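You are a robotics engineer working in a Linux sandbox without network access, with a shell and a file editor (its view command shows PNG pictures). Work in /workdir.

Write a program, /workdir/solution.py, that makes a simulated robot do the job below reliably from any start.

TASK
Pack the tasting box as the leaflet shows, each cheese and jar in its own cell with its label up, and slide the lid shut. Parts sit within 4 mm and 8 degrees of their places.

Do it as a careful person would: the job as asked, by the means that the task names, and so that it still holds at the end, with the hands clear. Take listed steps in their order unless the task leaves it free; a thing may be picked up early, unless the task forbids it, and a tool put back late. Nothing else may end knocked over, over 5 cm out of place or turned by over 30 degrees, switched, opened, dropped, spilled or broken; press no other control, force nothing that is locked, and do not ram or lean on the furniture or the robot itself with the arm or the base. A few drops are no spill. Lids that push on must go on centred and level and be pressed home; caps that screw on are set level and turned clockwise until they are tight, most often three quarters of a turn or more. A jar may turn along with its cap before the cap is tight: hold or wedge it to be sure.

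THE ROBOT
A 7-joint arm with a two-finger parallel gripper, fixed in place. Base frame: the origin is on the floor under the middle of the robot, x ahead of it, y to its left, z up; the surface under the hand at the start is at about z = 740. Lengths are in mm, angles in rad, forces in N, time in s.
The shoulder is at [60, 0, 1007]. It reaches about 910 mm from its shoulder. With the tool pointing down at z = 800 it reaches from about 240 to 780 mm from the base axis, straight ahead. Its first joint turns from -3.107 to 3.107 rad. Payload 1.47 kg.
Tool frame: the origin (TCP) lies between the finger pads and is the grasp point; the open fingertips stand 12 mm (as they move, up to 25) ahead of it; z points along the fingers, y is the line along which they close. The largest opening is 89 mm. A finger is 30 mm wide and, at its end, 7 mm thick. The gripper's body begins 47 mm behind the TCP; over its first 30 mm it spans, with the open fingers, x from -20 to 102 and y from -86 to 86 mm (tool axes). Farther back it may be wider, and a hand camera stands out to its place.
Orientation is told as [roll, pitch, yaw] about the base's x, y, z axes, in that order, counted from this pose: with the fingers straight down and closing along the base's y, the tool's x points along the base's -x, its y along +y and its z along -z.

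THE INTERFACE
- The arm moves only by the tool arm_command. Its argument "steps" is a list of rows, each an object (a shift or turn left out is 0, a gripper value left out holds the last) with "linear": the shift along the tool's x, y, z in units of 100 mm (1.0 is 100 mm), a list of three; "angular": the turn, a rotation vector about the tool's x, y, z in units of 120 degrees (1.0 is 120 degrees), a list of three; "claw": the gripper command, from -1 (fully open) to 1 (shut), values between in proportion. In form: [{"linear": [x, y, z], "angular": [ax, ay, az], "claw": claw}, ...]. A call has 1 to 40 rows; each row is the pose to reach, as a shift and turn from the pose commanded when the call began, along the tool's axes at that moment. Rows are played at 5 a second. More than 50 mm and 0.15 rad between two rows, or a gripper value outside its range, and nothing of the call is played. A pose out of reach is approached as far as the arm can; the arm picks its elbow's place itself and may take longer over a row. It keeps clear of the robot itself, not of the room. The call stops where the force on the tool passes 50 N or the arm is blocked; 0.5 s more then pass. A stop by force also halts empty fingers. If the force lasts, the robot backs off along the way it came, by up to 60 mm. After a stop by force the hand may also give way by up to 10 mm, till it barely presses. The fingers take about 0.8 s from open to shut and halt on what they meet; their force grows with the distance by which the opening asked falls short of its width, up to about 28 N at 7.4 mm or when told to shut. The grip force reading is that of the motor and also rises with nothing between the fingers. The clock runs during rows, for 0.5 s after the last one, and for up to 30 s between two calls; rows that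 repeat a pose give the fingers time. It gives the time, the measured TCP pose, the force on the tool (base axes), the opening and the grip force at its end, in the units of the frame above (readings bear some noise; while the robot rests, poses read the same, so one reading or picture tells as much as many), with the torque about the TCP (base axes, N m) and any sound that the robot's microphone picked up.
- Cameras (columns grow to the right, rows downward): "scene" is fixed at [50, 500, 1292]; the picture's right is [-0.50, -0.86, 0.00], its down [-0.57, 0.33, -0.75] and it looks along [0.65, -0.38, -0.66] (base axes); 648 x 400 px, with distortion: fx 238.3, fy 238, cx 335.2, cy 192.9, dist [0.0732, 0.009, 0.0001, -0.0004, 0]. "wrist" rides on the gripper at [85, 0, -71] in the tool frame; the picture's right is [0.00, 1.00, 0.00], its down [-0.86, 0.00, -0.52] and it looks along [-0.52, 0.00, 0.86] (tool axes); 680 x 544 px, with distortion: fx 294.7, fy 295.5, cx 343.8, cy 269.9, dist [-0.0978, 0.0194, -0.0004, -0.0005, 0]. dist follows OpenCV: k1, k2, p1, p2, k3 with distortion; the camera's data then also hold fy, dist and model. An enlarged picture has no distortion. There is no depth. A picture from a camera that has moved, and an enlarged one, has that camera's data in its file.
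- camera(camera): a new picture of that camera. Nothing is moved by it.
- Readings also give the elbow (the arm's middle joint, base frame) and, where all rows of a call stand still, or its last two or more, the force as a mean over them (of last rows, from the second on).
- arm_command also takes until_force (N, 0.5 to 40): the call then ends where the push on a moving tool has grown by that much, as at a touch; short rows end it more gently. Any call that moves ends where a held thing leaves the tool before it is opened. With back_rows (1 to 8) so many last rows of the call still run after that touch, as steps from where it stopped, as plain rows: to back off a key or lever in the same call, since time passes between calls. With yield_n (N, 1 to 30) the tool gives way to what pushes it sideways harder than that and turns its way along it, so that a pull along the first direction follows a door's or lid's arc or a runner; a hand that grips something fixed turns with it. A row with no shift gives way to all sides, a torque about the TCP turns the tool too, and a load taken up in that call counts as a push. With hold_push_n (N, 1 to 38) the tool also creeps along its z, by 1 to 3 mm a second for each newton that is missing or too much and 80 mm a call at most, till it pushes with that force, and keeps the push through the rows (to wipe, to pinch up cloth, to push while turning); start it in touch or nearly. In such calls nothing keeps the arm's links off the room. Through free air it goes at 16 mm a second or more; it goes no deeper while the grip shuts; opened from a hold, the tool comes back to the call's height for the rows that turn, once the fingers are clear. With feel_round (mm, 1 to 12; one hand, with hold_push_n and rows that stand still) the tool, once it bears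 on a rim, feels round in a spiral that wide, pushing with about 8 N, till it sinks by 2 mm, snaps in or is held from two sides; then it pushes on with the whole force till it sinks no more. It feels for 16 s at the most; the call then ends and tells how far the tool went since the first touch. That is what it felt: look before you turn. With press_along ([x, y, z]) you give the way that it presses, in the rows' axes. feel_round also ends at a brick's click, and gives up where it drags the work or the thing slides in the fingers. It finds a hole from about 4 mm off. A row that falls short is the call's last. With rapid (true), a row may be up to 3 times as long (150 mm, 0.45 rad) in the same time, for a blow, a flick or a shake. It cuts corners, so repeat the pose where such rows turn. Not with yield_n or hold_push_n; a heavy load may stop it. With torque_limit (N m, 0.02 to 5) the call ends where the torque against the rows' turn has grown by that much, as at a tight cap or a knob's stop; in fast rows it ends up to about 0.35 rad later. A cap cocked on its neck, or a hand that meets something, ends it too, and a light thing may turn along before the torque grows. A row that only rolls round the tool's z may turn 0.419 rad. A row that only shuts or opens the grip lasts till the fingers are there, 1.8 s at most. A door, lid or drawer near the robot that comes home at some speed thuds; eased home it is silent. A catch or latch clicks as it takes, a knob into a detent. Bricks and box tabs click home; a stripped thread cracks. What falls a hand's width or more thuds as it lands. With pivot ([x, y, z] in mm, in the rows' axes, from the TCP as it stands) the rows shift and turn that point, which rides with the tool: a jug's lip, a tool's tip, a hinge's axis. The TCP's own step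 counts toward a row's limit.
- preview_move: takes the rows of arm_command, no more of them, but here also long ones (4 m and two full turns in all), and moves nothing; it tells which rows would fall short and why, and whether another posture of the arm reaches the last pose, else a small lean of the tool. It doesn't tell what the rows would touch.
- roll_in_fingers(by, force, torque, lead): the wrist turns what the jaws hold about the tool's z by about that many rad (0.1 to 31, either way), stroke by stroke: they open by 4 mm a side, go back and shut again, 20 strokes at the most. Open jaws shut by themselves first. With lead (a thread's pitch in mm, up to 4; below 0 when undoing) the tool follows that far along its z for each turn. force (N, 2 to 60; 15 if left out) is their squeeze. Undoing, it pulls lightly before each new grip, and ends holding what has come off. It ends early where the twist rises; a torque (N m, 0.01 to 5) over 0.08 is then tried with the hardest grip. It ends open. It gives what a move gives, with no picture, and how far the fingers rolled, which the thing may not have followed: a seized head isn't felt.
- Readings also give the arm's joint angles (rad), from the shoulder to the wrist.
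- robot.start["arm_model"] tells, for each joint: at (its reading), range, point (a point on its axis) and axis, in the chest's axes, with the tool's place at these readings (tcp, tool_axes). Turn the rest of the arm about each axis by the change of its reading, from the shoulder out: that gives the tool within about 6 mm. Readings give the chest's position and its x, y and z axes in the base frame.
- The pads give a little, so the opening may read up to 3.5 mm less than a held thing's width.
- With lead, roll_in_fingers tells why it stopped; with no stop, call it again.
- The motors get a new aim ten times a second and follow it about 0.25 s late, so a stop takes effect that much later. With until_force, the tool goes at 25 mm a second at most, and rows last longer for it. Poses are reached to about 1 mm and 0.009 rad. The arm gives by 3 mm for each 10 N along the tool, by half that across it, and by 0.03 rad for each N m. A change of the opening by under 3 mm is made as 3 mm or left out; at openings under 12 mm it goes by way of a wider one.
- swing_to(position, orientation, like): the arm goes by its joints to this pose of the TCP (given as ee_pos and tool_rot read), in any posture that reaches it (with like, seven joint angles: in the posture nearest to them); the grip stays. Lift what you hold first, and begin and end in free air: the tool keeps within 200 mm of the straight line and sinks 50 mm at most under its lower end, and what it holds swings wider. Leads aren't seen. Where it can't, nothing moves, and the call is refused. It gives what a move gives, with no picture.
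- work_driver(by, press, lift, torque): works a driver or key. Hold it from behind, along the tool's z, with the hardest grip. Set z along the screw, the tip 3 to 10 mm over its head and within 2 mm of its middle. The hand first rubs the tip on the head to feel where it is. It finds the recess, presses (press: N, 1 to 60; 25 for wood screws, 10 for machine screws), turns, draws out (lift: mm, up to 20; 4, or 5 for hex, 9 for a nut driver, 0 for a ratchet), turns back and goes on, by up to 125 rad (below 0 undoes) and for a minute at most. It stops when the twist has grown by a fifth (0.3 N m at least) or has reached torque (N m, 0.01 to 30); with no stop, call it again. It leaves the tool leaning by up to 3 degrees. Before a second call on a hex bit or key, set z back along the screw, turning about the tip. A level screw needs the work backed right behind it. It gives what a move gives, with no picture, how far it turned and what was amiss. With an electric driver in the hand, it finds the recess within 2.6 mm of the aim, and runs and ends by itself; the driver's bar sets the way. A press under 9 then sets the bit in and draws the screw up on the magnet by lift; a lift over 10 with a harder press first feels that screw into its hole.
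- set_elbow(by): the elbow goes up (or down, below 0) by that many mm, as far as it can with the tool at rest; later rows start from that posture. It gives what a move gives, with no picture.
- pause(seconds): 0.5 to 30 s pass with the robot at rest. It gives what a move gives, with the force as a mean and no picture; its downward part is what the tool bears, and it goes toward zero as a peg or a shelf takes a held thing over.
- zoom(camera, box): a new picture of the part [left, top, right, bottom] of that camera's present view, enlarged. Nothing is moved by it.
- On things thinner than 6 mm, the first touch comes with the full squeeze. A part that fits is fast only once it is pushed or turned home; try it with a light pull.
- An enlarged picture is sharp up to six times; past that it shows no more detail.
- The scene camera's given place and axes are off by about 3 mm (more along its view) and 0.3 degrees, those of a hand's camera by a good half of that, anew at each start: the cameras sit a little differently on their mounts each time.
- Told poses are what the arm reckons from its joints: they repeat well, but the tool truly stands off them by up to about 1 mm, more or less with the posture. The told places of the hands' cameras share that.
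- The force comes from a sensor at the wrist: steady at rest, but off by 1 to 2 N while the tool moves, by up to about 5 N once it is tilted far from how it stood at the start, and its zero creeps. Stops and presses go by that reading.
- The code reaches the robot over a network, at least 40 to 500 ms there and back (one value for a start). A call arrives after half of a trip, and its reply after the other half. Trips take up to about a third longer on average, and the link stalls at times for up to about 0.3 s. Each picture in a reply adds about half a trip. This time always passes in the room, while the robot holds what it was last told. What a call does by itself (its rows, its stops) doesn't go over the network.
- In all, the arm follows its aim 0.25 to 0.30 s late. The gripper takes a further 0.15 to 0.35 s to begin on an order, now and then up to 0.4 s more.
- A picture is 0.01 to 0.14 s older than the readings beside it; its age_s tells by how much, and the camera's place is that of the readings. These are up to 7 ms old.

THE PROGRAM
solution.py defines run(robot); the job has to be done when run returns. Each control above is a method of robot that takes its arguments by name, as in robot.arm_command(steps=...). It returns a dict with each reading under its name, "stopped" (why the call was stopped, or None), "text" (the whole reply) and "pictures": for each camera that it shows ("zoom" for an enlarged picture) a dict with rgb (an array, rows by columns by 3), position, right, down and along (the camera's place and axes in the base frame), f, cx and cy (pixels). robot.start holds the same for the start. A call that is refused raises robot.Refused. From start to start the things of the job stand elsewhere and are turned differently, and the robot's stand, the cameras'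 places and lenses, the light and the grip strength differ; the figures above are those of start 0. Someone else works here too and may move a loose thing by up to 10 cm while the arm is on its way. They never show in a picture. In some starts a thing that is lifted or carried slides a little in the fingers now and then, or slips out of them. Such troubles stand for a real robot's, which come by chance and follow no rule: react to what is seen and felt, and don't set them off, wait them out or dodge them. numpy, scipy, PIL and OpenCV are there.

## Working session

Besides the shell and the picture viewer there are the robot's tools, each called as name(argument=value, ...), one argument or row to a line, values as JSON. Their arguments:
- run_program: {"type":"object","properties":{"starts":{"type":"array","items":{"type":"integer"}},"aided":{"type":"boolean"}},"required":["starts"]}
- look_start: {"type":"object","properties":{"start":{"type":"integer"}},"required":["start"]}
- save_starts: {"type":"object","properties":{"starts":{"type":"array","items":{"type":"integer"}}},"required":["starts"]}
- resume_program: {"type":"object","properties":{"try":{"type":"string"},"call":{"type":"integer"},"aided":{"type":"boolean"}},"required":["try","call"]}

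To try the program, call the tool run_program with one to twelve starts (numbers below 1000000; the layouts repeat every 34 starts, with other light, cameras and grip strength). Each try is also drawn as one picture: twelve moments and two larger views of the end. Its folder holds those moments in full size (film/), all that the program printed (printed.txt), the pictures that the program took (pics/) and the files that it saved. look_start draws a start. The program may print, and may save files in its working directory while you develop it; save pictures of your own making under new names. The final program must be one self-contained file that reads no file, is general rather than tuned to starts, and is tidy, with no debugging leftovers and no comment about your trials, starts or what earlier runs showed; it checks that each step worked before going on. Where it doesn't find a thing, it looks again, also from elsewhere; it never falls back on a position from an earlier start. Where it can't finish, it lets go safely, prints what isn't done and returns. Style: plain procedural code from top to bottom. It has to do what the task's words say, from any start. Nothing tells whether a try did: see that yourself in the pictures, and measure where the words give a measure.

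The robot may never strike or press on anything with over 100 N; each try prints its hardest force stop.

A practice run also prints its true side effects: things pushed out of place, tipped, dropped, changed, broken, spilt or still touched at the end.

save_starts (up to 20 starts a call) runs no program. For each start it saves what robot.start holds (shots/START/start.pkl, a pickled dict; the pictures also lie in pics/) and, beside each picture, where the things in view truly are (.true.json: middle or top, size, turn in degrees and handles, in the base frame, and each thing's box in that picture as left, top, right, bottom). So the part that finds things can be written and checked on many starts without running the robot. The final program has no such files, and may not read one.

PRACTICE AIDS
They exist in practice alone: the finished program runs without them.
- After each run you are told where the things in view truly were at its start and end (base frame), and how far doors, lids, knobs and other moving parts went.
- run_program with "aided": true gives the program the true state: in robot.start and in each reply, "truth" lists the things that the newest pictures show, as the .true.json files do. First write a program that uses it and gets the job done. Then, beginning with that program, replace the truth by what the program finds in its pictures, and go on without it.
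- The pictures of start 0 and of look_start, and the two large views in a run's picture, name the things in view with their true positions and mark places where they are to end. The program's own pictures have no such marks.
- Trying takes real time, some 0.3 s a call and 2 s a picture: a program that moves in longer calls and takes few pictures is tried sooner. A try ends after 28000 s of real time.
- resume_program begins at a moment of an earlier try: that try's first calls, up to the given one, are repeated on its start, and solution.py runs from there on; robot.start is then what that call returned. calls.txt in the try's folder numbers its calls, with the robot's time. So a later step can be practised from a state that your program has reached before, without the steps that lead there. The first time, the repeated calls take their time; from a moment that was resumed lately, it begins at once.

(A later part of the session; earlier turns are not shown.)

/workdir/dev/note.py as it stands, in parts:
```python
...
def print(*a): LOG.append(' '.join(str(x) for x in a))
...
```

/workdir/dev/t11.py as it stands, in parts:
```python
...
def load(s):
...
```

```bash
cd /workdir && cat dev/parts/g_pack.py
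```

```text
# ---------------------------------------------------------------- packing

def place_of(name):
    return world["box"] @ shift(*PLAN[name], FLOOR)


def seat_yaw(name):
    """The held part's yaw in the box that leaves the hand the most room."""
    if name in DIVIDERS:
        points = hand_points(14)
        seats = {yaw: tool_for(place_of(name) @ turn(z=yaw)) for yaw in (0, np.pi)}
        return max(seats, key=lambda yaw: min(spare([seats[yaw], raised(seats[yaw], 75)]), 20)
                   + 3 * min(gap_to("box", apply(seats[yaw], points), True).min(), 2) - abs(polar(seats[yaw])[3]))
    stance = best_stance(name)
    if "cheese" in name:
        stance = min(stances(name), key=lambda stance: abs(inv(stance @ DOWN)[0, 3] - rig["in hand"][0, 3]))
    return yaw_of(stance) - split_lean(inv(rig["in hand"]))[1]


def box_stands(pic):
    """Measure the box; gives whether it is still where it was."""
    before = world["box"]
    return spot("box", [pic]) and apart(before, world["box"]) < 5 and angle_between(before, world["box"]) < 0.05


def hover(name):
    """Bring the held part over its place; gives its yaw in the box, or None if it has to be fetched anew."""
    for _ in range(5):
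        yaw = seat_yaw(name)
        goal = tool_for(raised(place_of(name), 78) @ turn(z=yaw))
        if spare([goal, raised(goal, -78)]) < -8:
            break
        travel(goal)
        if not still_held():
            return None
        if box_stands(photo()):
            return yaw
        view_box()
        if not still_held():
            return None
    set_on_table()
    return None


def height_in_box():
    return held_pose()[2, 3] - TABLE - FLOOR


def lower_divider(name, yaw, attempt):
    """Askew between the walls, then straight and down into its slot; gives whether it got far enough to let go.

    As it straightens it centres the loose box on itself, so only the slot's place along the box has to be aimed at.
    """
    seat = place_of(name) @ turn(z=yaw)
    settle(tool_for(seat @ flat_pose(0, 0, 70, 0.42)))
    if line(tool_for(seat @ flat_pose(0, 0, 44, 0.42)), 5, 0, until_force=4):
        return False
    line(tool_for(raised(seat, 42)), 4)
    if not spot("box", [photo()]):
        return False
    aside = (0, 1.3, -1.3)[attempt % 3]
    seat = place_of(name) @ shift(aside, (inv(place_of(name)) @ held_pose())[1, 3]) @ turn(z=yaw)
    settle(tool_for(raised(seat, 41)))
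    line(tool_for(raised(seat, -1.5)), 3, until_force=8)
    note("divider down", inv(place_of(name)) @ held_pose())
    return still_held() and height_in_box() < 27


def lower_goods(name, yaw):
    """Down to the floor of its cell, or till the fingertips reach the dividers; gives whether it may be let go.

    A cheese then slides the last bit down between the opening pads.
    """
    seat = place_of(name) @ turn(z=yaw)
    tips = apply(tool_for(seat), (0, 0, finger_tip(opening())))[2] - TABLE
    height = max(WEB_TOP + 0.8 - tips, -0.3)
    settle(tool_for(raised(seat, 68)))
    line(tool_for(raised(seat, height)), 5, until_force=4)
    note("goods down", inv(place_of(name)) @ held_pose())
    return still_held() and height_in_box() < height + 12


def press_divider(name, yaw):
    """Press a divider home with the fingertips; gives whether it ends level with the long one."""
    top = world["box"] @ upright(*PLAN[name], WEB_TOP + finger_tip(0), yaw)
    line(raised(top, 45), 15, 3, width=0)
    line(raised(top, -3), 4, until_force=12)
    note("pressed", inv(top) @ tool())
    level = tool()[2, 3] < top[2, 3] + 1.5
    line(raised(top, 75), 15, 2, width=40)
    return level


def deliver(name):
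    """Put the held part in its place, or back on the table if it won't go in."""
    for attempt in range(6 if name in DIVIDERS else 2):
        yaw = hover(name)
        if yaw is None:
            return
        if lower_divider(name, yaw, attempt) if name in DIVIDERS else lower_goods(name, yaw):
            proud, hand_yaw = height_in_box() > 1.5, split_lean(inv(world["box"]) @ tool())[1]
            let_go(place_of(name) @ turn(z=yaw), 60 if name in GOODS else 85)
            if name in DIVIDERS and proud and not press_divider(name, hand_yaw):
                rig["lost"].add(name)
            return
        if not still_held():
            return
        line(raised(rig["aim"], max(78 - height_in_box(), 0)), 8)
    if still_held():
        set_on_table()


def misplaced_by(name, pic):
    """How far a part sits from its place, as a share of what is allowed; infinite if it doesn't show there."""
    start = place_of(name) @ turn(z=yaw_of(inv(world["box"]) @ world[name]))
    starts = [start @ turn(z=yaw) for yaw in ((0, 0.12, -0.12) if name in DIVIDERS else (0,))]
    pics = without([pic], set(rig["packed"]) & set(GOODS) if name in DIVIDERS else [])
    pose, quality = best_of(fit(pics, name, start, freedom_at(name, start)) for start in starts)
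    off = inv(place_of(name)) @ pose
    note(f"sits {name} q {quality:.2f}", off)
    if quality < 0.45:
        return np.inf
    world[name] = pose
    if name in GOODS:
        return np.hypot(*off[:2, 3]) / 4
    return max(abs(off[0, 3]) / 4, abs(wrap(2 * yaw_of(off))) / np.radians(16))


def tipping(name):
    """How a divider that lies flat on a wall tips as slanting fingers close on its faces."""
    up = np.round(world[name][2, 0]) * (abs(world[name][2, 0]) > 0.98)
    return shift(-2 * up, 0, 11) @ turn(y=0.44 * up) @ shift(2 * up, 0, -11)


def face_grasp(name):
    if tilt_of(tipping(name)) > 0:
        return best_grasp(name, [tipping(name) @ shift(z=4) @ hold for hold in grasps(name, [0])])
    return first_found(best_grasp(name, [shift(z=less) @ hold for hold in grasps(name)]) for less in (0, 6))


def span(name):
    """The width of a fallen divider seen from above."""
    rise = abs(world[name][2, 2])
    return DIVIDER[5] * np.sqrt(1 - rise ** 2) + grip_width(name) * rise


def edge_grasp(name):
    """A grasp of a fallen divider across its width, with the fingertips almost level with its lower side."""
    pose, width = world[name], span(name)
    depth = min(15 * abs(pose[2, 2]) + 2 * abs(pose[2, 0]), 8) - 0.6
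    yaws = np.arctan2(pose[1, 1], pose[0, 1]) + np.array([0, np.pi])

    def holds(along):
        x, y, z = apply(pose, (0, along, 15))
        return [inv(pose) @ hold_at(flat_pose(x, y, z - depth + 16 * abs(np.sin(lean)), yaw), width, lean)
                for yaw in yaws for lean in (0, 0.15, -0.15, 0.3, -0.3)]

    return first_found(best_grasp(name, holds(along), width) for along in (0, 48, -48, 25, -25))


def lay_on_wall(name):
    """Lay a divider that is held by its edges on a wall of the box, its top edge outward, to take it by its faces."""
    view_box()
    if not still_held():
        return
    lying = turn(x=-np.pi / 2) @ turn(z=np.sign(rig["in hand"][2, 0]) * np.pi / 2) @ shift(z=-15)
    walls = [turn(z=yaw) @ shift(x, 66) for yaw in (0, np.pi) for x in (0, 35, -35)] + [turn(z=np.pi / 2) @ shift(0, 96)]

    def merit(place):
        world[name] = place
        hold = face_grasp(name)
        if hold is None:
            return -np.inf
        return min(spare([tool_for(place), place @ hold]), polar(place @ hold @ shift(z=-300))[0] - 220)

    set_down(max((world["box"] @ wall @ shift(z=RIM + 2) @ lying for wall in walls), key=merit))


def packing_grasp(name):
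    """The grasp with which a part goes into the box; goods are held square by their tops."""
    if name in DIVIDERS:
        return face_grasp(name)
    if fallen(name, world[name]):
        return None
    level = 33.5 if "jar" in name else WEB_TOP - FLOOR + 0.8 if in_box(name) else 28.0
    yaws = np.arange(8) * np.pi / 4 + np.pi / 8 if "cheese" in name else round_yaws(name) - yaw_of(world[name])
    along = -inv(best_stance(name))[0, 3]

    def grasp(offsets, least):
        seats = [turn(z=yaw) @ shift(offset, 0, level) for yaw in yaws for offset in offsets]
        return best_grasp(name, [hold_at(seat, grip_width(name)) for seat in seats], least=least)

    choices = [([along], 0.5)]
    if in_box(name):  # near a wall the fingers have to stand farther off
        choices += [([far, -far], 0.5) for far in (9, 13, 16)] + [([16, -16], -2)]
    return first_found(grasp(*choice) for choice in choices)


def righting_grasp(name):
    """A grasp of a fallen cheese or jar from which a turn of the wrist brings its top end up."""
    yaws = [yaw for yaw in round_yaws(name) if world[name][:2, 2] @ (np.cos(yaw), np.sin(yaw)) < 0.5]
    return best_grasp(name, round_grasps(name, [RIGHTING_LEAN], yaws)) if fallen(name, world[name]) else None


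def take_anyhow(name):
    """Grip a cheese or jar round its middle, else by its ends if it lies, else just by its upper part."""
    for depth, across in itertools.product((4, -8.5, -12), (0, np.pi / 2)):
        if across and abs(world[name][2, 2]) > 0.3:
            continue
        width, leans = GOODS[name][2] if across else grip_width(name), np.arange(-0.4, 0.9, 0.1)
        if take(name, lambda: best_grasp(name, round_grasps(name, leans, round_yaws(name) + across, depth), width), width):
            return
    raise RuntimeError(f"there is no way to grip the {name}")


def turn_up_divider(name):
    """Bring a fallen divider a step on: from leaning to flat on the table, and from there onto a wall of the box."""
    other = DIVIDERS[1]
    if name != other and not in_box(name) and not fallen(other, world[other]) and face_grasp(other) is not None:
        world[name], world[other] = world[other], world[name]  # they are alike, and the one that stands may be in the way
        return
    rise = abs(world[name][2, 2])
    if not take(name, lambda: edge_grasp(name), span(name)):
        draw_aside(name)
    elif lift(90):
        if rise < 0.15:
            lay_on_wall(name)
        else:
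            set_on_table(held_pose() @ turn(y=0.6 * (rise > 0.9)))


def turn_up_goods(name):
    """Bring a cheese or jar that can't be gripped for packing into a better lie or to a better spot."""
    righting = take(name, lambda: righting_grasp(name))
    if not righting:
        take_anyhow(name)
    attitude = tool() @ turn(y=RIGHTING_TURN * righting) @ rig["in hand"]
    if lift(76 if in_box(name) else 58):
        set_on_table(attitude)


def fetch(name):
    """Lift a part for packing; gives False if it first had to be turned over or moved."""
    if take(name, lambda: packing_grasp(name)):
        if name in DIVIDERS:
            rig["in hand"] = rig["in hand"] @ tipping(name)
        return lift(76 if in_box(name) else 58)
    look_round([])
    if packing_grasp(name) is None:
        (turn_up_divider if name in DIVIDERS else turn_up_goods)(name)
    return False


def at_place(name):
    off = inv(place_of(name)) @ world[name]
    return np.hypot(*off[:2, 3]) < 12 and abs(off[2, 3]) < 2 and tilt_of(off) < 0.07


def sits_off(name):
    """Find out where a part has got to; gives how far that is from its place, as a share of what is allowed."""
    if at_place(name) and name not in rig["lost"]:
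        pic = photo()
        error = misplaced_by(name, pic) if spot("box", [pic]) else np.inf
        if error > 0.7:
            error = misplaced_by(name, view_box())
        if error < np.inf:
            return error
        rig["lost"].add(name)
    if name in rig["lost"]:
        find_again(name)
    return misplaced_by(name, view_box()) if at_place(name) else np.inf


def straighten(name):
    """Push a divider that has been knocked askew square again, from an empty cell into which it juts."""
    askew = wrap(2 * yaw_of(inv(world["box"]) @ world[name]))
    for y in CELL_Y, -CELL_Y:
        side = -np.sign(y * askew)
        spots = [(PLAN[name][0] + side * off, y, z + finger_tip(0)) for off, z in ((28, 100), (28, 29), (9.7, 29))]
        ways = [[world["box"] @ upright(*spot, yaw) for spot in spots] for yaw in (np.pi / 2, -np.pi / 2)]
        over, beside, against = max(ways, key=spare)
        if spare([over, against]) > 0 and clearance(apply(beside, hand_points(0)), ["box", *DIVIDERS]) > 2:
            grip(0)
            travel(over)
            if not line(beside, 5, until_force=4):
                route([against, against, beside], 3)
            line(over, 15)
            grip(FULL_OPEN)
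            return


def square_dividers():
    for name in DIVIDERS:
        if 0.6 < misplaced_by(name, view_box()) < np.inf:
            straighten(name)


def pack(name):
    """Put one part in its place and see that it sits there."""
    for attempt in range(14):
        if not in_box(name):
            make_room(False)
        if fetch(name):
            deliver(name)
        done = sits_off(name) < (0.7 if attempt < 3 else 0.9)
        if done:
            rig["packed"].append(name)
        if attempt > 0 and name in GOODS and (done or not in_box(name)):
            square_dividers()
        if done:
            return
    raise RuntimeError(f"the {name} doesn't stay in its place")


def out_of_place():
    """Look over the packed box, from a second side where in doubt; gives the parts that don't sit right.

    A divider that is hidden by the goods round it can't have left its slot.
    """
    pic = view_box()
    errors = {name: misplaced_by(name, pic) for name in PLAN}
    doubtful = [name for name in PLAN if errors[name] > 0.8 and (name in GOODS or errors[name] < np.inf)]
    if doubtful:
        travel(min(views_of("box", 215), key=lambda pose: abs(angle_between(pose, tool()) - np.pi / 2)))
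        pic = photo_of("box")
        spot("box", [pic])
    return [name for name in doubtful if misplaced_by(name, pic) > 0.9]


def put_right():
    """Pack anew whatever has been pushed out of place; gives the parts that still don't sit right."""
    for _ in range(2):
        amiss = out_of_place()
        if not amiss:
            return []
        for name in [name for name in amiss if name in GOODS]:
            rig["packed"].remove(name)
            if sits_off(name) > 0.8:
                pack(name)
            else:
                rig["packed"].append(name)
        square_dividers()
    return out_of_place()
```

```bash
cd /workdir && cat dev/parts/h_lid.py dev/parts/z_run.py dev/build.py dev/note.py dev/inject.py dev/x12.py dev/leaf.py dev/log.sh dev/l.sh dev/sub.py
```

```text
# ---------------------------------------------------------------- the lid

def runway_hold():
    """The upright grasp of the lid with which the hand has the most room to slide it in."""
    return max(grasps("lid", [0]), key=lambda hold: runway_spare(world["box"], split_lean(hold)[1]))


def rim_pose(hold):
    """Where the lid can lie askew on the box's rim, set down with this grasp and taken up for sliding."""
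    for yaw in 0.2, -0.2, 0.7, -0.7, 1.2, -1.2:
        pose = world["box"] @ flat_pose(-25, 0, RIM, yaw)
        hands = [raised(pose @ grasp, up) for grasp in (hold, runway_hold()) for up in (0, 40)]
        if spare(hands) > 0 and gap_to("leaflet", apply(pose, surface_points(SHAPES["lid"]["hull"], 20))).min() > 8:
            return pose
    return None


def lay_on_rim():
    """Lay the held lid on the box, where it lies level and can be gripped true."""
    for _ in range(5):
        pose = rim_pose(inv(rig["in hand"]))
        if pose is None:
            break
        before = world["box"]
        travel(tool_for(raised(pose, 30)))
        if not still_held():
            return
        if spot("box", [photo()]) and apart(before, world["box"]) < 8:
            pose = world["box"] @ inv(before) @ pose
            line(tool_for(raised(pose, 10)), 8, 0)
            line(tool_for(raised(pose, -3)), 2, until_force=3)
            note("laid", inv(pose) @ held_pose())
            if still_held():
                let_go(pose)
            return
        find_again("box")
        if not still_held():
            return
    set_on_table()


def nose_at(x, y, z, yaw=0.0, pitch=0.0):
    """The tool pose that puts the middle of the lid's front edge here in the box."""
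    return tool_for(world["box"] @ flat_pose(x, y, z, yaw) @ turn(-0.7 * pitch, pitch) @ shift(95.5))


def feel():
    """The push against the lid's nose, and the moment with which the nose is held down."""
    reply = call("pause", seconds=1.0)
    return np.array([np.dot(reply["wrist_force"], world["box"][:3, 0]), -np.dot(reply["wrist_torque"], world["box"][:3, 1])])


def start_lid():
    """Lead the lid's nose into the grooves, one corner ahead of the other; gives whether it is in."""
    dip, askew = -0.006, 0.087
    route([raised(rig["aim"], 9), nose_at(99.5, -7, RIM + 9, askew, dip)], 16, 2)
    if not still_held():
        return False
    settle(rig["aim"])
    note("nose", inv(world["box"]) @ held_pose() @ shift(-95.5))
    free = feel()
    route([nose_at(99.5, -7, SILL + 3, askew, dip)], 4, 0)
    route([nose_at(99.5, -7, SILL - 1.8, askew, dip), nose_at(99.5, 0, SILL - 1.8, askew, dip)], 2, 0)
    route([nose_at(96, 0, SILL - 1.8, askew, dip), nose_at(88, 0, SILL - 1.5, 0, dip)], 1.2, 0)
    line(nose_at(76, 0, SILL - 0.5, 0, dip), 3)
    pushed = (feel() - free)[0]
    line(nose_at(76, 0, SILL + 6), 2)
    held_down = (feel() - free)[1]
    note(f"entry push {pushed:.2f} held down {held_down:.3f}")
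    return still_held() and pushed < 1.5 and held_down > 0.04


def slide_home():
    line(nose_at(-84, 0, SILL + 0.5), 8, 0)
    line(nose_at(LID_HOME - 95.5 - 2, 0, SILL + 0.5), 1.5, 2)
    if still_held():
        let_go(world["box"] @ shift(max((inv(world["box"]) @ held_pose())[0, 3], LID_HOME), 0, SILL))


def slide_in():
    """Take the lid off the rim and slide it into its grooves, or lay it back if its nose doesn't enter."""
    laid = world["lid"]
    if not spot("box", [photo_of("lid")]):
        view_box()
    if not take("lid", lambda: runway_hold() if on_rim() else None):
        return
    if apart(laid, world["lid"]) > 8:  # the box may have been moved along with it
        if lift(40):
            lay_on_rim()
    elif start_lid():
        line(nose_at(70, 0, SILL + 0.5), 3, 0)
        slide_home()
    elif still_held():
        route([nose_at(76, 0, SILL + 0.5), nose_at(118, 0, SILL + 0.5), nose_at(118, 0, RIM + 30)], 6)
        if still_held():
            lay_on_rim()


def lid_gap():
    """How far the lid stands open; infinite if it doesn't show in the grooves."""
    expected = inv(world["box"]) @ world["lid"]
    pic = view_box()
    pose, quality = fit([pic], "handle", world["box"] @ shift(expected[0, 3], 0, SILL), ON_TABLE)
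    lid = inv(world["box"]) @ pose
    note(f"lid q {quality:.2f}", lid)
    if quality < 0.3 or abs(lid[1, 3]) > 2.5:
        rig["lost"].add("lid")
        return np.inf
    world["lid"] = pose
    return lid[0, 3] - LID_HOME


def about_handle(angle):
    """The lid's turn about its handle; above 0 its nose rises."""
    return shift(HANDLE_X, 0, 10) @ turn(y=angle) @ shift(-HANDLE_X, 0, -10)


def handle_grasp():
    """A grasp of the handle; for more reach the hand may slant across it, which tips the lid up as the fingers shut."""
    ways = [shift(z=8 * slant) @ about_handle(slant) @ shift(y=aside) for slant in (0, 0.25) for aside in (0, 25, -25)]
    return first_found(best_grasp("lid", [way @ hold for hold in grasps("lid", np.arange(0, 0.65, 0.1))],
                                  suits=lambda hold: rim_pose(squared(hold)) is not None) for way in ways)


def squared(hold):
    return about_handle(np.arctan(hold[2, 1] / hold[0, 1])) @ hold


def shut_lid():
    """Bring the lid on from wherever it is: from the table to the rim, from there into the grooves, and home."""
    for _ in range(16):
        if "lid" in rig["lost"]:
            find_again("lid")
        if in_grooves():
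            gap = lid_gap()
            if gap < 1.5:
                return
            if gap < np.inf and take("lid", runway_hold):
                slide_home()
        elif on_rim():
            slide_in()
        else:
            make_room(True)
            if not take("lid", handle_grasp):
                draw_aside("lid")
                continue
            rig["in hand"] = inv(squared(inv(rig["in hand"])))
            if lift(70):
                lay_on_rim()
    raise RuntimeError("the lid doesn't slide shut")


# ---------------------------------------------------------------- the job

def begin(robot):
    rig.clear()
    world.clear()
    rig.update(robot=robot, now=robot.start, lens=robot.start["pictures"]["wrist"], held=None, packed=[], lost=set(), blocked=[])
    rig.update({"aim": tool(), "mount": inv(tool()) @ told_camera(rig["lens"]), "mount error": np.eye(4)})
    line(raised(tool(), max(TABLE + 410 - tool()[2, 3], 0)), 40, 0)


def stand_clear():
    """Set down whatever is held and raise the hand."""
    if rig["held"] not in (None, "box"):
        try:
            set_on_table(held_pose())
        except RuntimeError:
            line(raised(tool(), -250), 5, until_force=3)
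    if still_held():
        let_go(held_pose())
    line(above(tool(), max(TABLE + 260 - tool()[2, 3], 0)), 25)


def run(robot):
    begin(robot)
    amiss, shut = [], False
    try:
        missing = look_round(["box", "leaflet", "lid", *PLAN])
        if missing:
            raise RuntimeError("not to be seen: " + ", ".join(missing))
        calibrate()
        for name in PLAN:
            pack(name)
        amiss = put_right()
        shut_lid()
        shut = True
    except (RuntimeError, robot.Refused) as trouble:
        print(f"Stopped: {trouble}.")
    stand_clear()
    undone = [f"the {name} is not in its place" for name in PLAN if name in amiss or name not in rig["packed"]]
    undone += [] if shut else ["the lid is not shut"]
    print("Not done: " + "; ".join(undone) + "." if undone else "The box is packed and shut.")
import sys,glob
s=''.join(open(f).read() for f in sorted(glob.glob('/workdir/dev/parts/*.py')))
for f in sys.argv[1:]: s+='\n\n'+open(f).read()
open('/workdir/solution.py','w').write(s); compile(s,'s','exec')
import pickle
def note(t='',pose=None):
    r=rig['now']; print(f"[{r['clock']:.0f}]",t,'' if pose is None else (pose[:3,3].round(1).tolist(),np.degrees(Rotation.from_matrix(pose[:3,:3]).as_euler('xyz')).round(2).tolist()),'|F',*r['wrist_force'],'T',*r['wrist_torque'],'w',r['gripper_width'],r['finger_force'],(r['stopped'] or '')[:60],[l for l in r['text'].split('\n') if 'sound' in l or 'hear' in l] or '')

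_print=print
LOG=[]
def print(*a): LOG.append(' '.join(str(x) for x in a))
_run=run
def run(robot):
    try: _run(robot)
    except Exception:
        import traceback; LOG.append('CRASH '+traceback.format_exc()[-900:])
    open('log.txt','w').write('\n'.join(LOG)+'\n')
    _print(*[l.split('|F')[0][:900 if 'CRASH' in l else 110] for l in LOG if any(k in l for k in('LOST','FAILED','done','CRASH','Stopped','is packed'))],sep='\n')
# practice only: opens the fingers at a chosen point of a carry, to rehearse the recovery
_travel=travel
DROPS={}
def travel(goal):
    name=rig['held']
    if name and DROPS.get(name):
        share,*rest=DROPS[name].pop(0)
        if share is not None:
            a,b=polar(tool()),polar(goal)
            p=from_polar(a+(b-a)*share)
            if rest: p=shift(*rest[0][:3])@nudged(p,np.array([0,0,0,*rest[0][3:]]))
            _travel(p); w=opening()
            grip(w+25); grip(max(w-3,0)); note('INJECTED '+name,inv(world['box'])@held_pose())
            return 'left'
    return _travel(goal)
_find_again=find_again
def find_again(name):
    try: _find_again(name)
    finally:
        r=call('camera',camera='wrist')
        tr=r.get('truth') or []
        tr=tr['things'] if isinstance(tr,dict) else tr
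        key=name.split()[name in DIVIDERS]
        note('TRUTH '+str([(t['centre'],t['yaw'],t['tilt']) for t in tr if key in t['name'] and 'block' not in t['name']])+' est '+str(middle_of(name,world[name]).round(1).tolist())+f' tilt {np.degrees(tilt_of(world[name])):.0f}')
def _run(robot):
    begin(robot)
    look_round(["box","leaflet","lid",*PLAN])
    calibrate()
    rng=np.random.default_rng(int(abs(robot.start['ee_pos'][0])*10))
    mid=(world[DIVIDERS[1]]-world[DIVIDERS[0]])[:3,3]
    r=lambda s:(*(mid*s+rng.normal(0,5,3)),*rng.normal(0,0.12,3))
    DROPS.update({DIVIDERS[0]:[(0.0,r(0.5)),(0.0,r(-0.4))]})
    pack(DIVIDERS[0]); pack(DIVIDERS[1])
    print('done')
_calibrate=calibrate
def calibrate():
    g=np.dstack(np.meshgrid(np.arange(-210,210,1.0),0*np.arange(1)+0,np.arange(297,0,-1.0))).reshape(420,3,-1) if 0 else None
    X,Z=np.meshgrid(np.arange(-210,210,1.0),np.arange(297,0,-1.0)); P=apply(world['leaflet'],np.dstack([X,0*X,Z]))
    best=max(rig['survey'],key=lambda p:sample(p['seen'],project(p,P)).mean()-1e-4*np.linalg.norm(project(p,P).mean((0,1))-p['centre']))
    cv2.imwrite('leaf.png',sample(best['rgb'],project(best,P))[...,::-1].clip(0,255).astype('uint8'))
    _calibrate()
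_shut=shut_lid
def shut_lid():
    pic=view_box(); cv2.imwrite('packed.png',pic['rgb'][...,::-1].clip(0,255).astype('uint8'))
    e=[]
    for n in PLAN:
        o=inv(place_of(n))@world[n]; e.append(round(float(np.hypot(*o[:2,3]) if n in GOODS else np.degrees(wrap(2*yaw_of(o))/2)),1))
    print('done packing',e)
    _shut()
#!/bin/bash
# log.sh RUN [grep pattern]
sed 's/|F.*//; s/stopped in row \([0-9]*\): the force on the tool changed.*/touch row \1/' /workdir/runs/$1/log.txt | grep -E "${2:-.}" | cut -c1-${3:-150}
#!/bin/bash
/workdir/dev/log.sh $1 '.' ${3:-125} | grep -v "^\[[0-9]*\] stop touch" | grep -v "spot box q 0.[789]" | grep -v "sits .* q 0.[5-9].*(\[-\?[01]\.[0-9], -\?[01]\." | grep -v "goods down (\[-\?0\.[0-9], -\?0" | grep -E "${2:-.}"
def sub(f,a,b,c=1):
    p='/workdir/dev/parts/'+f+'.py'; s=open(p).read(); assert a in s,(f,a); open(p,'w').write(s.replace(a,b,c))
def redo(f,name,new):
    """replace a top-level function"""
    import re
    p='/workdir/dev/parts/'+f+'.py'; s=open(p).read()
    m=re.search(r'^def '+name+r'\(.*?(?=^\S|\Z)',s[:],re.S|re.M) 
    i=s.index('def '+name+'('); m=re.search(r'\n\n\n(?=\S)|\n\Z',s[i:]); j=i+m.start()
    if new.strip(): s=s[:i]+new.strip('\n')+s[j:]
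    else: s=s[:i].rstrip('\n')+s[j:]
    open(p,'w').write(s)
```

```bash
cd /workdir && cat runs/033_start14/log.txt | cut -c1-230 | grep -v "^\[[0-9]*\] spot box" | head -120
```

```text
[59] calibrated [0.2, -0.7, 3.1] rms 0.25 n 4  |F 0.1 0.5 0.3 T -0.08 0.0 -0.01 w 88.7 0.0  
[59] take first divider [703.39, 0.54, 786.56, -0.42, 0.0, 0.0]  |F 0.1 0.5 0.3 T -0.08 0.0 -0.01 w 88.7 0.0  
[82] INJECTED first divider ([-231.2, 82.6, 67.6], [4.48, -10.28, 179.67]) |F 0.4 0.0 0.4 T -0.02 0.04 0.01 w 0.0 17.0  
[82] LOST first divider ([635.7, 341.4, 807.6], [4.48, -10.28, 90.89]) |F 0.4 0.0 0.4 T -0.02 0.04 0.01 w 0.0 17.0  
[105] nearby first divider q 0.86 ([644.3, 317.4, 748.7], [178.69, 87.02, -85.98]) |F 0.1 0.1 0.4 T -0.03 0.0 -0.01 w 88.7 0.0  
[105] TRUTH [([643.0, 332.0, 748.0], -82.0, 90), ([647.0, 298.0, 761.0], -84.0, 0)] est [642.9, 332.3, 747.9] tilt 90  |F 0.1 0.1 0.4 T -0.03 0.0 -0.01 w 88.7 0.0  
[123] take first divider [678.36, 0.46, 786.56, -0.37, -0.0, -0.0]  |F 0.1 0.1 0.3 T -0.01 0.03 -0.01 w 88.7 0.1  
[147] INJECTED first divider ([-204.8, 94.7, 69.0], [4.02, 5.32, -178.36]) |F 0.3 0.0 0.3 T 0.0 0.03 -0.01 w 0.0 17.2  
[147] LOST first divider ([648.6, 315.5, 809.0], [4.03, 5.31, 92.88]) |F 0.3 0.0 0.3 T 0.0 0.03 -0.01 w 0.0 17.2  
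[168] nearby first divider q 0.93 ([684.9, 332.2, 753.1], [6.29, -72.13, 87.24]) |F 0.1 -0.2 0.1 T 0.03 0.02 -0.01 w 88.7 0.0  
[168] TRUTH [([643.0, 333.0, 748.0], 55.0, 90), ([686.0, 318.0, 756.0], -86.0, 74)] est [685.9, 317.9, 757.7] tilt 72  |F 0.1 -0.2 0.1 T 0.03 0.02 -0.01 w 88.7 0.0  
[186] take first divider [701.54, 0.47, 776.47, -0.4, 0.0, -0.0]  |F 0.2 0.0 -0.1 T -0.01 0.03 -0.01 w 88.7 0.0  
[206] LOST first divider ([678.7, 329.2, 839.6], [6.59, -71.95, 86.73]) |F 0.3 0.0 0.1 T 0.01 0.05 -0.02 w 27.3 0.0  
[227] nearby first divider q 0.87 ([685.8, 338.5, 752.0], [2.68, -73.04, 91.45]) |F 0.2 -0.2 0.1 T 0.04 0.03 0.0 w 88.7 0.0  
[227] TRUTH [([644.0, 339.0, 748.0], 54.0, 90), ([687.0, 324.0, 756.0], -86.0, 74)] est [686.9, 324.2, 756.4] tilt 73  |F 0.2 -0.2 0.1 T 0.04 0.03 0.0 w 88.7 0.0  
[245] take first divider [704.38, 0.48, 775.4, -0.35, 0.0, 0.0]  |F 0.2 0.0 0.0 T -0.01 0.02 -0.01 w 88.7 0.1  
[262] stop stopped in row 7: the force on the tool changed by as much as was asked; the commanded pose now lies on the row's line, as far along as the tool got  |F 0.2 -0.3 0.9 T -0.04 0.06 0.01 w 40.3 0.7 stopped in row 7: the fo
[262] missed first divider  |F 0.2 -0.3 0.9 T -0.04 0.06 0.01 w 40.3 0.7 stopped in row 7: the force on the tool changed by as much a 
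[264] take first divider [699.17, 0.48, 779.02, -0.42, -0.12, -0.27]  |F 0.3 0.4 0.1 T -0.05 0.03 0.0 w 40.3 0.1  
[275] stop stopped in row 7: the force on the tool changed by as much as was asked; the commanded pose now lies on the row's line, as far along as the tool got  |F -0.2 -0.1 0.8 T -0.03 0.0 0.01 w 40.3 0.2 stopped in row 7: the fo
[275] missed first divider  |F -0.2 -0.1 0.8 T -0.03 0.0 0.01 w 40.3 0.2 stopped in row 7: the force on the tool changed by as much a 
[278] take first divider [662.81, 0.51, 776.05, -0.44, -0.0, 0.0]  |F 0.2 0.2 -0.1 T -0.02 0.03 -0.01 w 40.3 0.0  
[286] stop stopped in row 7: the force on the tool changed by as much as was asked; the commanded pose now lies on the row's line, as far along as the tool got  |F 0.1 -0.5 0.8 T 0.02 0.05 -0.01 w 40.0 0.4 stopped in row 7: the fo
[286] missed first divider  |F 0.1 -0.5 0.8 T 0.02 0.05 -0.01 w 40.0 0.4 stopped in row 7: the force on the tool changed by as much a 
[289] take first divider [657.19, 0.51, 779.67, -0.44, -0.13, -0.27]  |F 0.2 0.0 -0.2 T 0.01 0.03 0.0 w 39.7 0.1  
[304] LOST first divider ([686.0, 339.6, 838.1], [3.63, -72.91, 90.88]) |F 0.2 0.1 -0.3 T 0.0 0.01 -0.01 w 27.9 0.0  
[326] nearby first divider q 0.93 ([690.6, 342.1, 752.7], [5.25, -71.89, 87.31]) |F 0.1 -0.1 0.2 T 0.02 0.01 0.0 w 88.3 0.0  
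[326] TRUTH [([649.0, 344.0, 748.0], 53.0, 90), ([692.0, 328.0, 756.0], -88.0, 75)] est [691.3, 327.9, 757.4] tilt 72  |F 0.1 -0.1 0.2 T 0.02 0.01 0.0 w 88.3 0.0  
[343] take first divider [707.94, 0.48, 778.2, -0.44, -0.06, -0.14]  |F 0.0 0.1 0.2 T 0.0 0.02 -0.01 w 88.3 0.0  
[362] stop stopped in row 7: the force on the tool changed by as much as was asked; the commanded pose now lies on the row's line, as far along as the tool got  |F -0.3 -0.1 0.7 T -0.03 0.0 -0.01 w 40.0 0.3 stopped in row 7: the f
[362] missed first divider  |F -0.3 -0.1 0.7 T -0.03 0.0 -0.01 w 40.0 0.3 stopped in row 7: the force on the tool changed by as much a 
[364] take first divider [668.53, 0.51, 777.45, -0.47, 0.0, -0.0]  |F 0.0 0.1 0.1 T -0.01 0.0 0.0 w 39.7 0.0  
[380] LOST first divider ([689.9, 341.5, 839.4], [5.76, -71.76, 86.79]) |F 0.1 0.4 -0.1 T -0.04 0.01 0.0 w 27.6 0.0  
[401] nearby first divider q 0.91 ([694.0, 344.7, 752.4], [4.81, -73.05, 85.13]) |F 0.3 0.0 0.0 T 0.0 0.04 0.01 w 88.7 0.0  
[401] TRUTH [([652.0, 348.0, 748.0], 50.0, 90), ([694.0, 330.0, 756.0], -90.0, 75)] est [694.1, 330.4, 756.8] tilt 73  |F 0.3 0.0 0.0 T 0.0 0.04 0.01 w 88.7 0.0  
[419] take first divider [711.31, 0.48, 777.88, -0.49, -0.07, -0.13]  |F 0.0 0.1 0.2 T 0.01 0.02 0.0 w 88.7 0.0  
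[433] stop stopped in row 7: the force on the tool changed by as much as was asked; the commanded pose now lies on the row's line, as far along as the tool got  |F -0.1 -0.1 0.6 T -0.04 0.02 0.0 w 40.0 0.3 stopped in row 7: the fo
[433] missed first divider  |F -0.1 -0.1 0.6 T -0.04 0.02 0.0 w 40.0 0.3 stopped in row 7: the force on the tool changed by as much a 
[435] take first divider [673.11, 0.51, 776.94, -0.52, 0.0, -0.0]  |F 0.3 0.1 -0.2 T 0.0 0.04 0.0 w 39.7 0.0  
[444] stop stopped in row 7: the force on the tool changed by as much as was asked; the commanded pose now lies on the row's line, as far along as the tool got  |F 0.1 -0.4 1.0 T 0.01 0.03 0.01 w 40.3 0.2 stopped in row 7: the for
[444] missed first divider  |F 0.1 -0.4 1.0 T 0.01 0.03 0.01 w 40.3 0.2 stopped in row 7: the force on the tool changed by as much a 
[446] take first divider [667.75, 0.52, 780.56, -0.51, -0.15, -0.26]  |F 0.4 0.3 -0.4 T -0.03 0.05 -0.01 w 40.3 0.1  
[460] bad grip  |F 0.3 -1.0 3.5 T -0.03 0.06 0.03 w 27.3 0.9  
[461] missed first divider  |F 0.5 0.7 3.1 T -0.04 0.06 0.0 w 40.0 0.0  
[464] take first divider [667.96, 0.52, 780.56, -0.51, -0.15, -0.26]  |F 0.1 0.3 0.0 T -0.02 0.01 -0.01 w 40.3 0.1  
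[475] stop stopped in row 7: the force on the tool changed by as much as was asked; the commanded pose now lies on the row's line, as far along as the tool got  |F 0.2 0.0 0.9 T 0.0 0.07 -0.01 w 40.0 0.0 stopped in row 7: the forc
[475] missed first divider  |F 0.2 0.0 0.9 T 0.0 0.07 -0.01 w 40.0 0.0 stopped in row 7: the force on the tool changed by as much a 
[477] take first divider [714.77, 0.48, 777.88, -0.48, -0.07, -0.13]  |F 0.3 0.0 -0.2 T 0.0 0.04 0.0 w 40.0 0.0  
[487] stop stopped in row 7: the force on the tool changed by as much as was asked; the commanded pose now lies on the row's line, as far along as the tool got  |F 0.3 -0.2 0.3 T -0.01 0.06 0.0 w 40.0 0.0 stopped in row 7: the for
[487] missed first divider  |F 0.3 -0.2 0.3 T -0.01 0.06 0.0 w 40.0 0.0 stopped in row 7: the force on the tool changed by as much a 
[489] take first divider [754.36, 0.45, 778.22, -0.46, -0.13, -0.27]  |F 0.0 0.4 -0.2 T -0.04 -0.01 0.0 w 40.0 0.0  
[521] stop stopped in row 8: the force on the tool changed by as much as was asked; the commanded pose now lies on the row's line, as far along as the tool got  |F 0.1 -0.3 0.4 T 0.0 0.03 0.0 w 29.4 3.0 stopped in row 8: the force
[521] set down ([0.5, 0.1, -0.2], [-0.23, 0.1, -0.37]) |F 0.1 -0.3 0.4 T 0.0 0.03 0.0 w 29.4 3.0 stopped in row 8: the force on the tool changed by as much a 
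[547] nearby first divider q 0.97 ([500.9, 427.2, 740.7], [0.64, 85.3, 46.37]) |F 0.3 0.0 -0.3 T -0.01 0.05 -0.01 w 88.7 0.0  
[547] TRUTH [([655.0, 349.0, 748.0], 75.0, 90), ([511.0, 438.0, 742.0], -134.0, 90)] est [511.3, 437.9, 742.0] tilt 90  |F 0.3 0.0 -0.3 T -0.01 0.05 -0.01 w 88.7 0.0  
[566] take first divider [628.91, 0.77, 765.25, -1.55, 0.0, -0.0]  |F -0.2 0.0 0.2 T 0.0 -0.01 0.01 w 88.7 0.0  
[591] stop stopped in row 7: the held thing left the tool; the commanded pose is now the measured one  |F 0.3 -0.1 -0.5 T 0.02 0.05 -0.01 w 27.6 0.2 stopped in row 7: the held thing left the tool; the commande 
[591] LOST first divider ([500.2, 426.9, 806.0], [-179.81, 89.83, -134.19]) |F 0.3 -0.1 -0.5 T 0.02 0.05 -0.01 w 27.6 0.2 stopped in row 7: the held thing left the tool; the commande 
[610] nearby first divider q 0.98 ([493.8, 420.5, 740.3], [0.12, 82.97, 44.13]) |F 0.3 -0.4 0.2 T 0.06 0.04 0.01 w 88.3 0.0  
[610] TRUTH [([655.0, 349.0, 748.0], 75.0, 90), ([505.0, 431.0, 742.0], -137.0, 90)] est [504.5, 430.9, 742.0] tilt 90  |F 0.3 -0.4 0.2 T 0.06 0.04 0.01 w 88.3 0.0  
[627] take first divider [619.54, 0.77, 765.25, 1.57, -0.0, -0.0]  |F 0.1 -0.2 0.2 T 0.04 0.02 0.0 w 88.3 0.1  
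[653] stop stopped in row 14: the held thing left the tool; the commanded pose is now the measured one  |F 0.1 0.0 0.1 T 0.02 0.01 0.0 w 27.3 0.0 stopped in row 14: the held thing left the tool; the command 
[653] LOST first divider ([550.8, 146.9, 916.3], [90.06, 89.89, 128.27]) |F 0.1 0.0 0.1 T 0.02 0.01 0.0 w 27.3 0.0 stopped in row 14: the held thing left the tool; the command 
[672] nearby first divider q 0.73 ([501.7, 134.1, 748.0], [179.47, 82.24, -177.68]) |F 0.5 -0.3 -0.1 T 0.05 0.05 -0.01 w 88.3 0.0  
[672] TRUTH [([655.0, 349.0, 748.0], 75.0, 90), ([517.0, 135.0, 747.0], 4.0, 90)] est [516.5, 134.9, 747.0] tilt 90  |F 0.5 -0.3 -0.1 T 0.05 0.05 -0.01 w 88.3 0.0  
CRASH Traceback (most recent call last):
  File "solution.py", line 2143, in run
    try: _run(robot)
         ~~~~^^^^^^^
  File "solution.py", line 2184, in _run
    pack(DIVIDERS[0]); pack(DIVIDERS[1])
    ~~~~^^^^^^^^^^^^^
  File "solution.py", line 1896, in pack
    if fetch(name):
       ~~~~~^^^^^^
  File "solution.py", line 1843, in fetch
    (turn_up_divider if name in DIVIDERS else turn_up_goods)(name)
    ~~~~~~~~~~~~~~~~~~~~~~~~~~~~~~~~~~~~~~~~~~~~~~~~~~~~~~~~^^^^^^
  File "solution.py", line 1817, in turn_up_divider
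    draw_aside(name)
    ~~~~~~~~~~^^^^^^
  File "solution.py", line 1480, in draw_aside
    pose, room = pressing_pose(name), room_map(name)
                 ~~~~~~~~~~~~~^^^^^^
  File "solution.py", line 1474, in pressing_pose
    raise RuntimeError(f"there is no way to grip the {name}")
RuntimeError: there is no way to grip the first divider
```

```bash
cd /workdir && grep -n "" runs/033_start14/calls.txt | awk -F'[ :]+' '{print}' | grep -E " 5[4-9][0-9]\.| 60[0-9]\." | cut -c1-170 | head -40; dev/log.sh 033_start18 'take|LOST|INJ|TRUTH|bad|miss|set down|sits|press' 170
```

```text
261:261 540.9 s arm_command
262:262 542.3 s swing_to
263:263 542.5 s camera
264:264 546.6 s arm_command
265:265 546.8 s camera
266:266 548.1 s camera
267:267 554.1 s arm_command
268:268 554.3 s camera
269:269 557.2 s arm_command
270:270 557.4 s camera
271:271 560.3 s arm_command
272:272 562.4 s swing_to
273:273 562.6 s camera
274:274 565.5 s arm_command
275:275 565.6 s camera
276:276 573.5 s arm_command
277:277 575.2 s swing_to
278:278 575.4 s zoom
279:279 577.6 s arm_command
280:280 578.8 s arm_command
281:281 579.9 s arm_command
282:282 581.0 s arm_command
283:283 583.2 s arm_command
284:284 589.1 s arm_command
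285:285 591.1 s arm_command
286:286 593.0 s arm_command
287:287 595.7 s arm_command
288:288 595.9 s camera
289:289 600.0 s arm_command
290:290 600.2 s camera
291:291 604.3 s arm_command
292:292 604.5 s camera
293:293 608.6 s arm_command
[50] take first divider [651.71, 0.7, 786.56, -0.82, 0.0, 0.0]  
[75] INJECTED first divider ([274.3, -76.9, 73.4], [23.66, -8.62, -15.67]) 
[75] LOST first divider ([524.3, 406.0, 813.4], [23.66, -8.62, 79.56]) 
[97] TRUTH [([510.0, 402.0, 748.0], -168.0, 90), ([528.0, 365.0, 761.0], -99.0, 0)] est [508.9, 402.4, 748.4] tilt 90  
[108] take first divider [608.48, 0.64, 786.57, -0.79, -0.0, -0.0]  
[130] INJECTED first divider ([260.4, -84.0, 68.7], [1.2, 4.01, -14.43]) 
[130] LOST first divider ([531.0, 392.6, 808.7], [1.21, 4.01, 81.0]) 
[151] TRUTH [([509.0, 402.0, 748.0], 106.0, 90), ([534.0, 383.0, 756.0], -99.0, 77)] est [533.6, 382.6, 755.7] tilt 71  
[162] take first divider [607.32, 0.68, 774.13, -0.82, 0.0, -0.0]  
[175] missed first divider  
[177] take first divider [613.94, 0.67, 777.76, -0.86, 0.23, 0.2]  
[189] missed first divider  
[192] take first divider [579.81, 0.74, 775.15, -0.93, -0.0, 0.0]  
[200] missed first divider  
[202] take first divider [584.92, 0.73, 778.78, -0.92, 0.24, 0.18]  
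[215] missed first divider  
[217] take first divider [641.97, 0.62, 773.11, -0.81, 0.0, -0.0]  
[226] missed first divider  
[228] take first divider [647.73, 0.62, 776.74, -0.8, 0.22, 0.21]  
[242] bad grip  
[244] missed first divider  
[246] take first divider [647.77, 0.62, 776.74, -0.8, 0.21, 0.21]  
[261] LOST first divider ([518.0, 386.7, 837.7], [4.02, -70.66, 84.31]) 
[282] TRUTH [([509.0, 415.0, 748.0], 85.0, 90), ([534.0, 391.0, 756.0], -98.0, 73)] est [534.2, 389.5, 755.0] tilt 80  
[293] take first divider [613.01, 0.69, 775.6, -0.81, 0.0, 0.0]  
[307] missed first divider  
[310] take first divider [618.87, 0.68, 779.23, -0.79, 0.21, 0.21]  
[322] missed first divider  
[324] take first divider [581.75, 0.75, 774.77, -0.86, -0.0, 0.0]  
[340] LOST first divider ([535.9, 407.5, 841.2], [-5.68, -79.97, 89.66]) 
[362] TRUTH [([510.0, 413.0, 748.0], 91.0, 90), ([536.0, 395.0, 757.0], -99.0, 71)] est [535.9, 395.4, 756.8] tilt 82  
[372] take first divider [617.51, 0.69, 778.11, -0.85, -0.0, 0.0]  
[390] bad grip  
[391] missed first divider  
[394] take first divider [618.29, 0.69, 778.11, -0.85, 0.0, -0.0]  
[407] bad grip  
[409] missed first divider  
[411] take first divider [620.17, 0.7, 778.11, -0.86, 0.0, -0.0]  
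[438] set down ([-1.0, -1.2, 0.7], [0.18, 0.28, -0.09]) 
[442] take first divider [445.78, 0.02, 822.05, 0.08, 1.13, 0.09]  
[490] sits first divider q 0.96 ([0.4, -0.1, 0.0], [-0.0, -0.0, -0.35]) 
[504] take second divider [615.63, 0.75, 771.65, -0.92, 0.0, 0.0]  
[524] missed second divider  
[526] take second divider [619.37, 0.74, 775.28, -0.9, 0.24, 0.19]  
[539] missed second divider  
[541] take second divider [588.14, 0.81, 771.65, -0.98, -0.0, -0.0]  
[576] set down ([-0.3, 0.6, 0.2], [0.13, 0.11, -0.1]) 
[581] take second divider [446.28, 0.02, 821.98, 0.07, 1.13, 0.08]  
[635] sits second divider q 0.92 ([0.5, -0.1, 0.0], [0.0, -0.0, 179.97]) 
```

```bash
cd /workdir && dev/log.sh 033_start16 'take|LOST|INJ|TRUTH|bad|miss|set down|sits|press|draw' 170; cat runs/033_start16/printed.txt | tail -5 | cut -c1-200
```

```text
[68] take first divider [683.82, 0.74, 786.57, -0.72, 0.0, 0.0]  
[96] INJECTED first divider ([-219.9, 119.7, 63.9], [3.61, 1.94, -170.34]) 
[96] LOST first divider ([588.3, 484.1, 803.9], [3.61, 1.94, 100.13]) 
[120] TRUTH [([586.0, 526.0, 761.0], -89.0, 0), ([592.0, 486.0, 753.0], -89.0, 68)] est [592.2, 486.1, 752.6] tilt 67  
[138] take first divider [721.16, 0.81, 787.44, -0.78, -0.07, -0.07]  
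[166] INJECTED first divider ([-231.5, 118.2, 58.2], [1.31, -3.49, 176.75]) 
[166] LOST first divider ([586.2, 495.5, 798.1], [1.31, -3.48, 87.1]) 
[188] TRUTH [([580.0, 502.0, 752.0], -85.0, 90), ([592.0, 490.0, 748.0], -86.0, 90)] est [578.9, 503.3, 752.7] tilt 90  
[206] take first divider [687.07, 0.82, 775.99, -0.79, -0.0, -0.0]  
[227] bad grip  
[230] missed first divider  
[232] take first divider [688.2, 0.81, 775.99, -0.78, -0.0, 0.0]  
[245] bad grip  
[247] missed first divider  
[250] take first divider [686.8, 0.81, 775.99, -0.77, 0.0, -0.0]  
[264] bad grip  
[266] missed first divider  
[268] take first divider [685.5, 0.81, 776.0, -0.76, -0.0, 0.0]  
[281] missed first divider  
[283] take first divider [714.78, 0.77, 779.62, -0.72, -0.2, -0.23]  
[298] LOST first divider ([581.4, 510.8, 839.8], [90.01, -89.77, 2.71]) 
[320] TRUTH [([584.0, 489.0, 752.0], -84.0, 90), ([597.0, 477.0, 748.0], -84.0, 90)] est [596.3, 473.2, 744.3] tilt 139  
    draw_aside(name)
  File "solution.py", line 1480, in draw_aside
    pose, room = pressing_pose(name), room_map(name)
  File "solution.py", line 1474, in pressing_pose
                 ~~~~~~~~~~~~~^^^^^^
  File "solution.py", line 1474, in pressing_pose
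    raise RuntimeError(f"there is no way to grip the {name}")
RuntimeError: there is no way to grip the first divider
```

```bash
cd /workdir && ls runs/033_start16/pics | tail -12; cat dev/pics.py; python3 - <<'E'
import json,glob
t=json.load(open(sorted(glob.glob('shots/16/pics/*scene.true.json'))[0]))
print(t if not isinstance(t,dict) else t.keys())
E
```

```text
184_wrist.json
184_wrist.png
186_wrist.json
186_wrist.png
189_wrist.json
189_wrist.png
191_wrist.json
191_wrist.png
193_wrist.json
193_wrist.png
196_wrist.json
196_wrist.png
import glob,sys
def pics(run):
    """[(call, time, file)]"""
    fs=sorted(f for f in glob.glob(f'/workdir/runs/{run}/pics/*.png') if '/000_' not in f)
    fs.sort(key=lambda f:int(f.split('/')[-1].split('_')[0]))
    cs=[l.split() for l in open(f'/workdir/runs/{run}/calls.txt') if l.split()[-1] in('camera','zoom')]
    cs=cs[len(cs)-len(fs):]
    return [(int(c[0]),float(c[1]),f) for c,f in zip(cs,fs)]
def at(run,t): return min(pics(run),key=lambda p:abs(p[1]-t))[2]
if __name__=='__main__':
    # pics.py RUN l,t,r,b cols width t1 t2 ...
    from PIL import Image, ImageDraw
    run=sys.argv[1]; box=eval(sys.argv[2]); cols=int(sys.argv[3]); w=int(sys.argv[4]); ts=[float(t) for t in sys.argv[5:]]
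    h=int(w*(box[3]-box[1])/(box[2]-box[0]))
    W=Image.new('RGB',(cols*w,h*((len(ts)+cols-1)//cols)))
    for k,t in enumerate(ts):
        f=at(run,t); im=Image.open(f).convert('RGB')
        if 'zoom' not in f: im=im.crop(box)
        im=im.resize((w,h),Image.LANCZOS); ImageDraw.Draw(im).text((3,3),f'{t:.0f} '+f.split('/')[-1],fill=(255,255,0)); W.paste(im,(w*(k%cols),h*(k//cols)))
    W.save('/workdir/dev/m.png')
dict_keys(['time_s', 'things'])
```

```bash
cd /workdir && python3 - <<'E'
import json,glob
t=json.load(open(sorted(glob.glob('shots/16/pics/*scene.true.json'))[0]))
for x in t['things']: print({k:v for k,v in x.items() if k!='box'})
E
python3 dev/pics.py 033_start16 160,140,520,440 3 400 80 110 115 180 185 215
```

```text
{'name': 'open tasting box', 'centre': [471.0, 263.0, 773.0], 'size': [200.0, 140.0, 66.0], 'yaw': -90.0, 'tilt': 0, 'foot_top_z': [740.0, 806.0]}
{'name': 'cross divider', 'centre': [586.0, 526.0, 761.0], 'size': [4.0, 122.0, 30.0], 'yaw': -89.0, 'tilt': 0, 'foot_top_z': [746.0, 776.0]}
{'name': 'cross divider', 'centre': [587.0, 466.0, 761.0], 'size': [4.0, 122.0, 30.0], 'yaw': -89.0, 'tilt': 0, 'foot_top_z': [746.0, 776.0]}
{'name': 'baby chilli cheese', 'centre': [311.0, 638.0, 760.0], 'size': [51.0, 51.0, 40.0], 'yaw': 116.0, 'tilt': 0, 'foot_top_z': [740.0, 780.0]}
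{'name': 'mini fig jam jar', 'centre': [639.0, 392.0, 762.0], 'size': [45.0, 45.0, 44.0], 'yaw': -171.0, 'tilt': 0, 'foot_top_z': [740.0, 784.0]}
{'name': 'baby nettle cheese', 'centre': [397.0, 656.0, 760.0], 'size': [51.0, 51.0, 40.0], 'yaw': -106.0, 'tilt': 0, 'foot_top_z': [740.0, 780.0]}
{'name': 'baby young cheese', 'centre': [302.0, 301.0, 760.0], 'size': [51.0, 51.0, 40.0], 'yaw': 73.0, 'tilt': 0, 'foot_top_z': [740.0, 780.0]}
{'name': 'mini mustard jar', 'centre': [341.0, 535.0, 762.0], 'size': [45.0, 45.0, 44.0], 'yaw': -50.0, 'tilt': 0, 'foot_top_z': [740.0, 784.0]}
{'name': 'baby old cheese', 'centre': [356.0, 449.0, 760.0], 'size': [51.0, 51.0, 40.0], 'yaw': 174.0, 'tilt': 0, 'foot_top_z': [740.0, 780.0]}
{'name': 'sliding box lid', 'centre': [463.0, 36.0, 758.0], 'size': [191.0, 130.0, 19.0], 'yaw': -35.0, 'tilt': 5, 'foot_top_z': [740.0, 777.0]}
```

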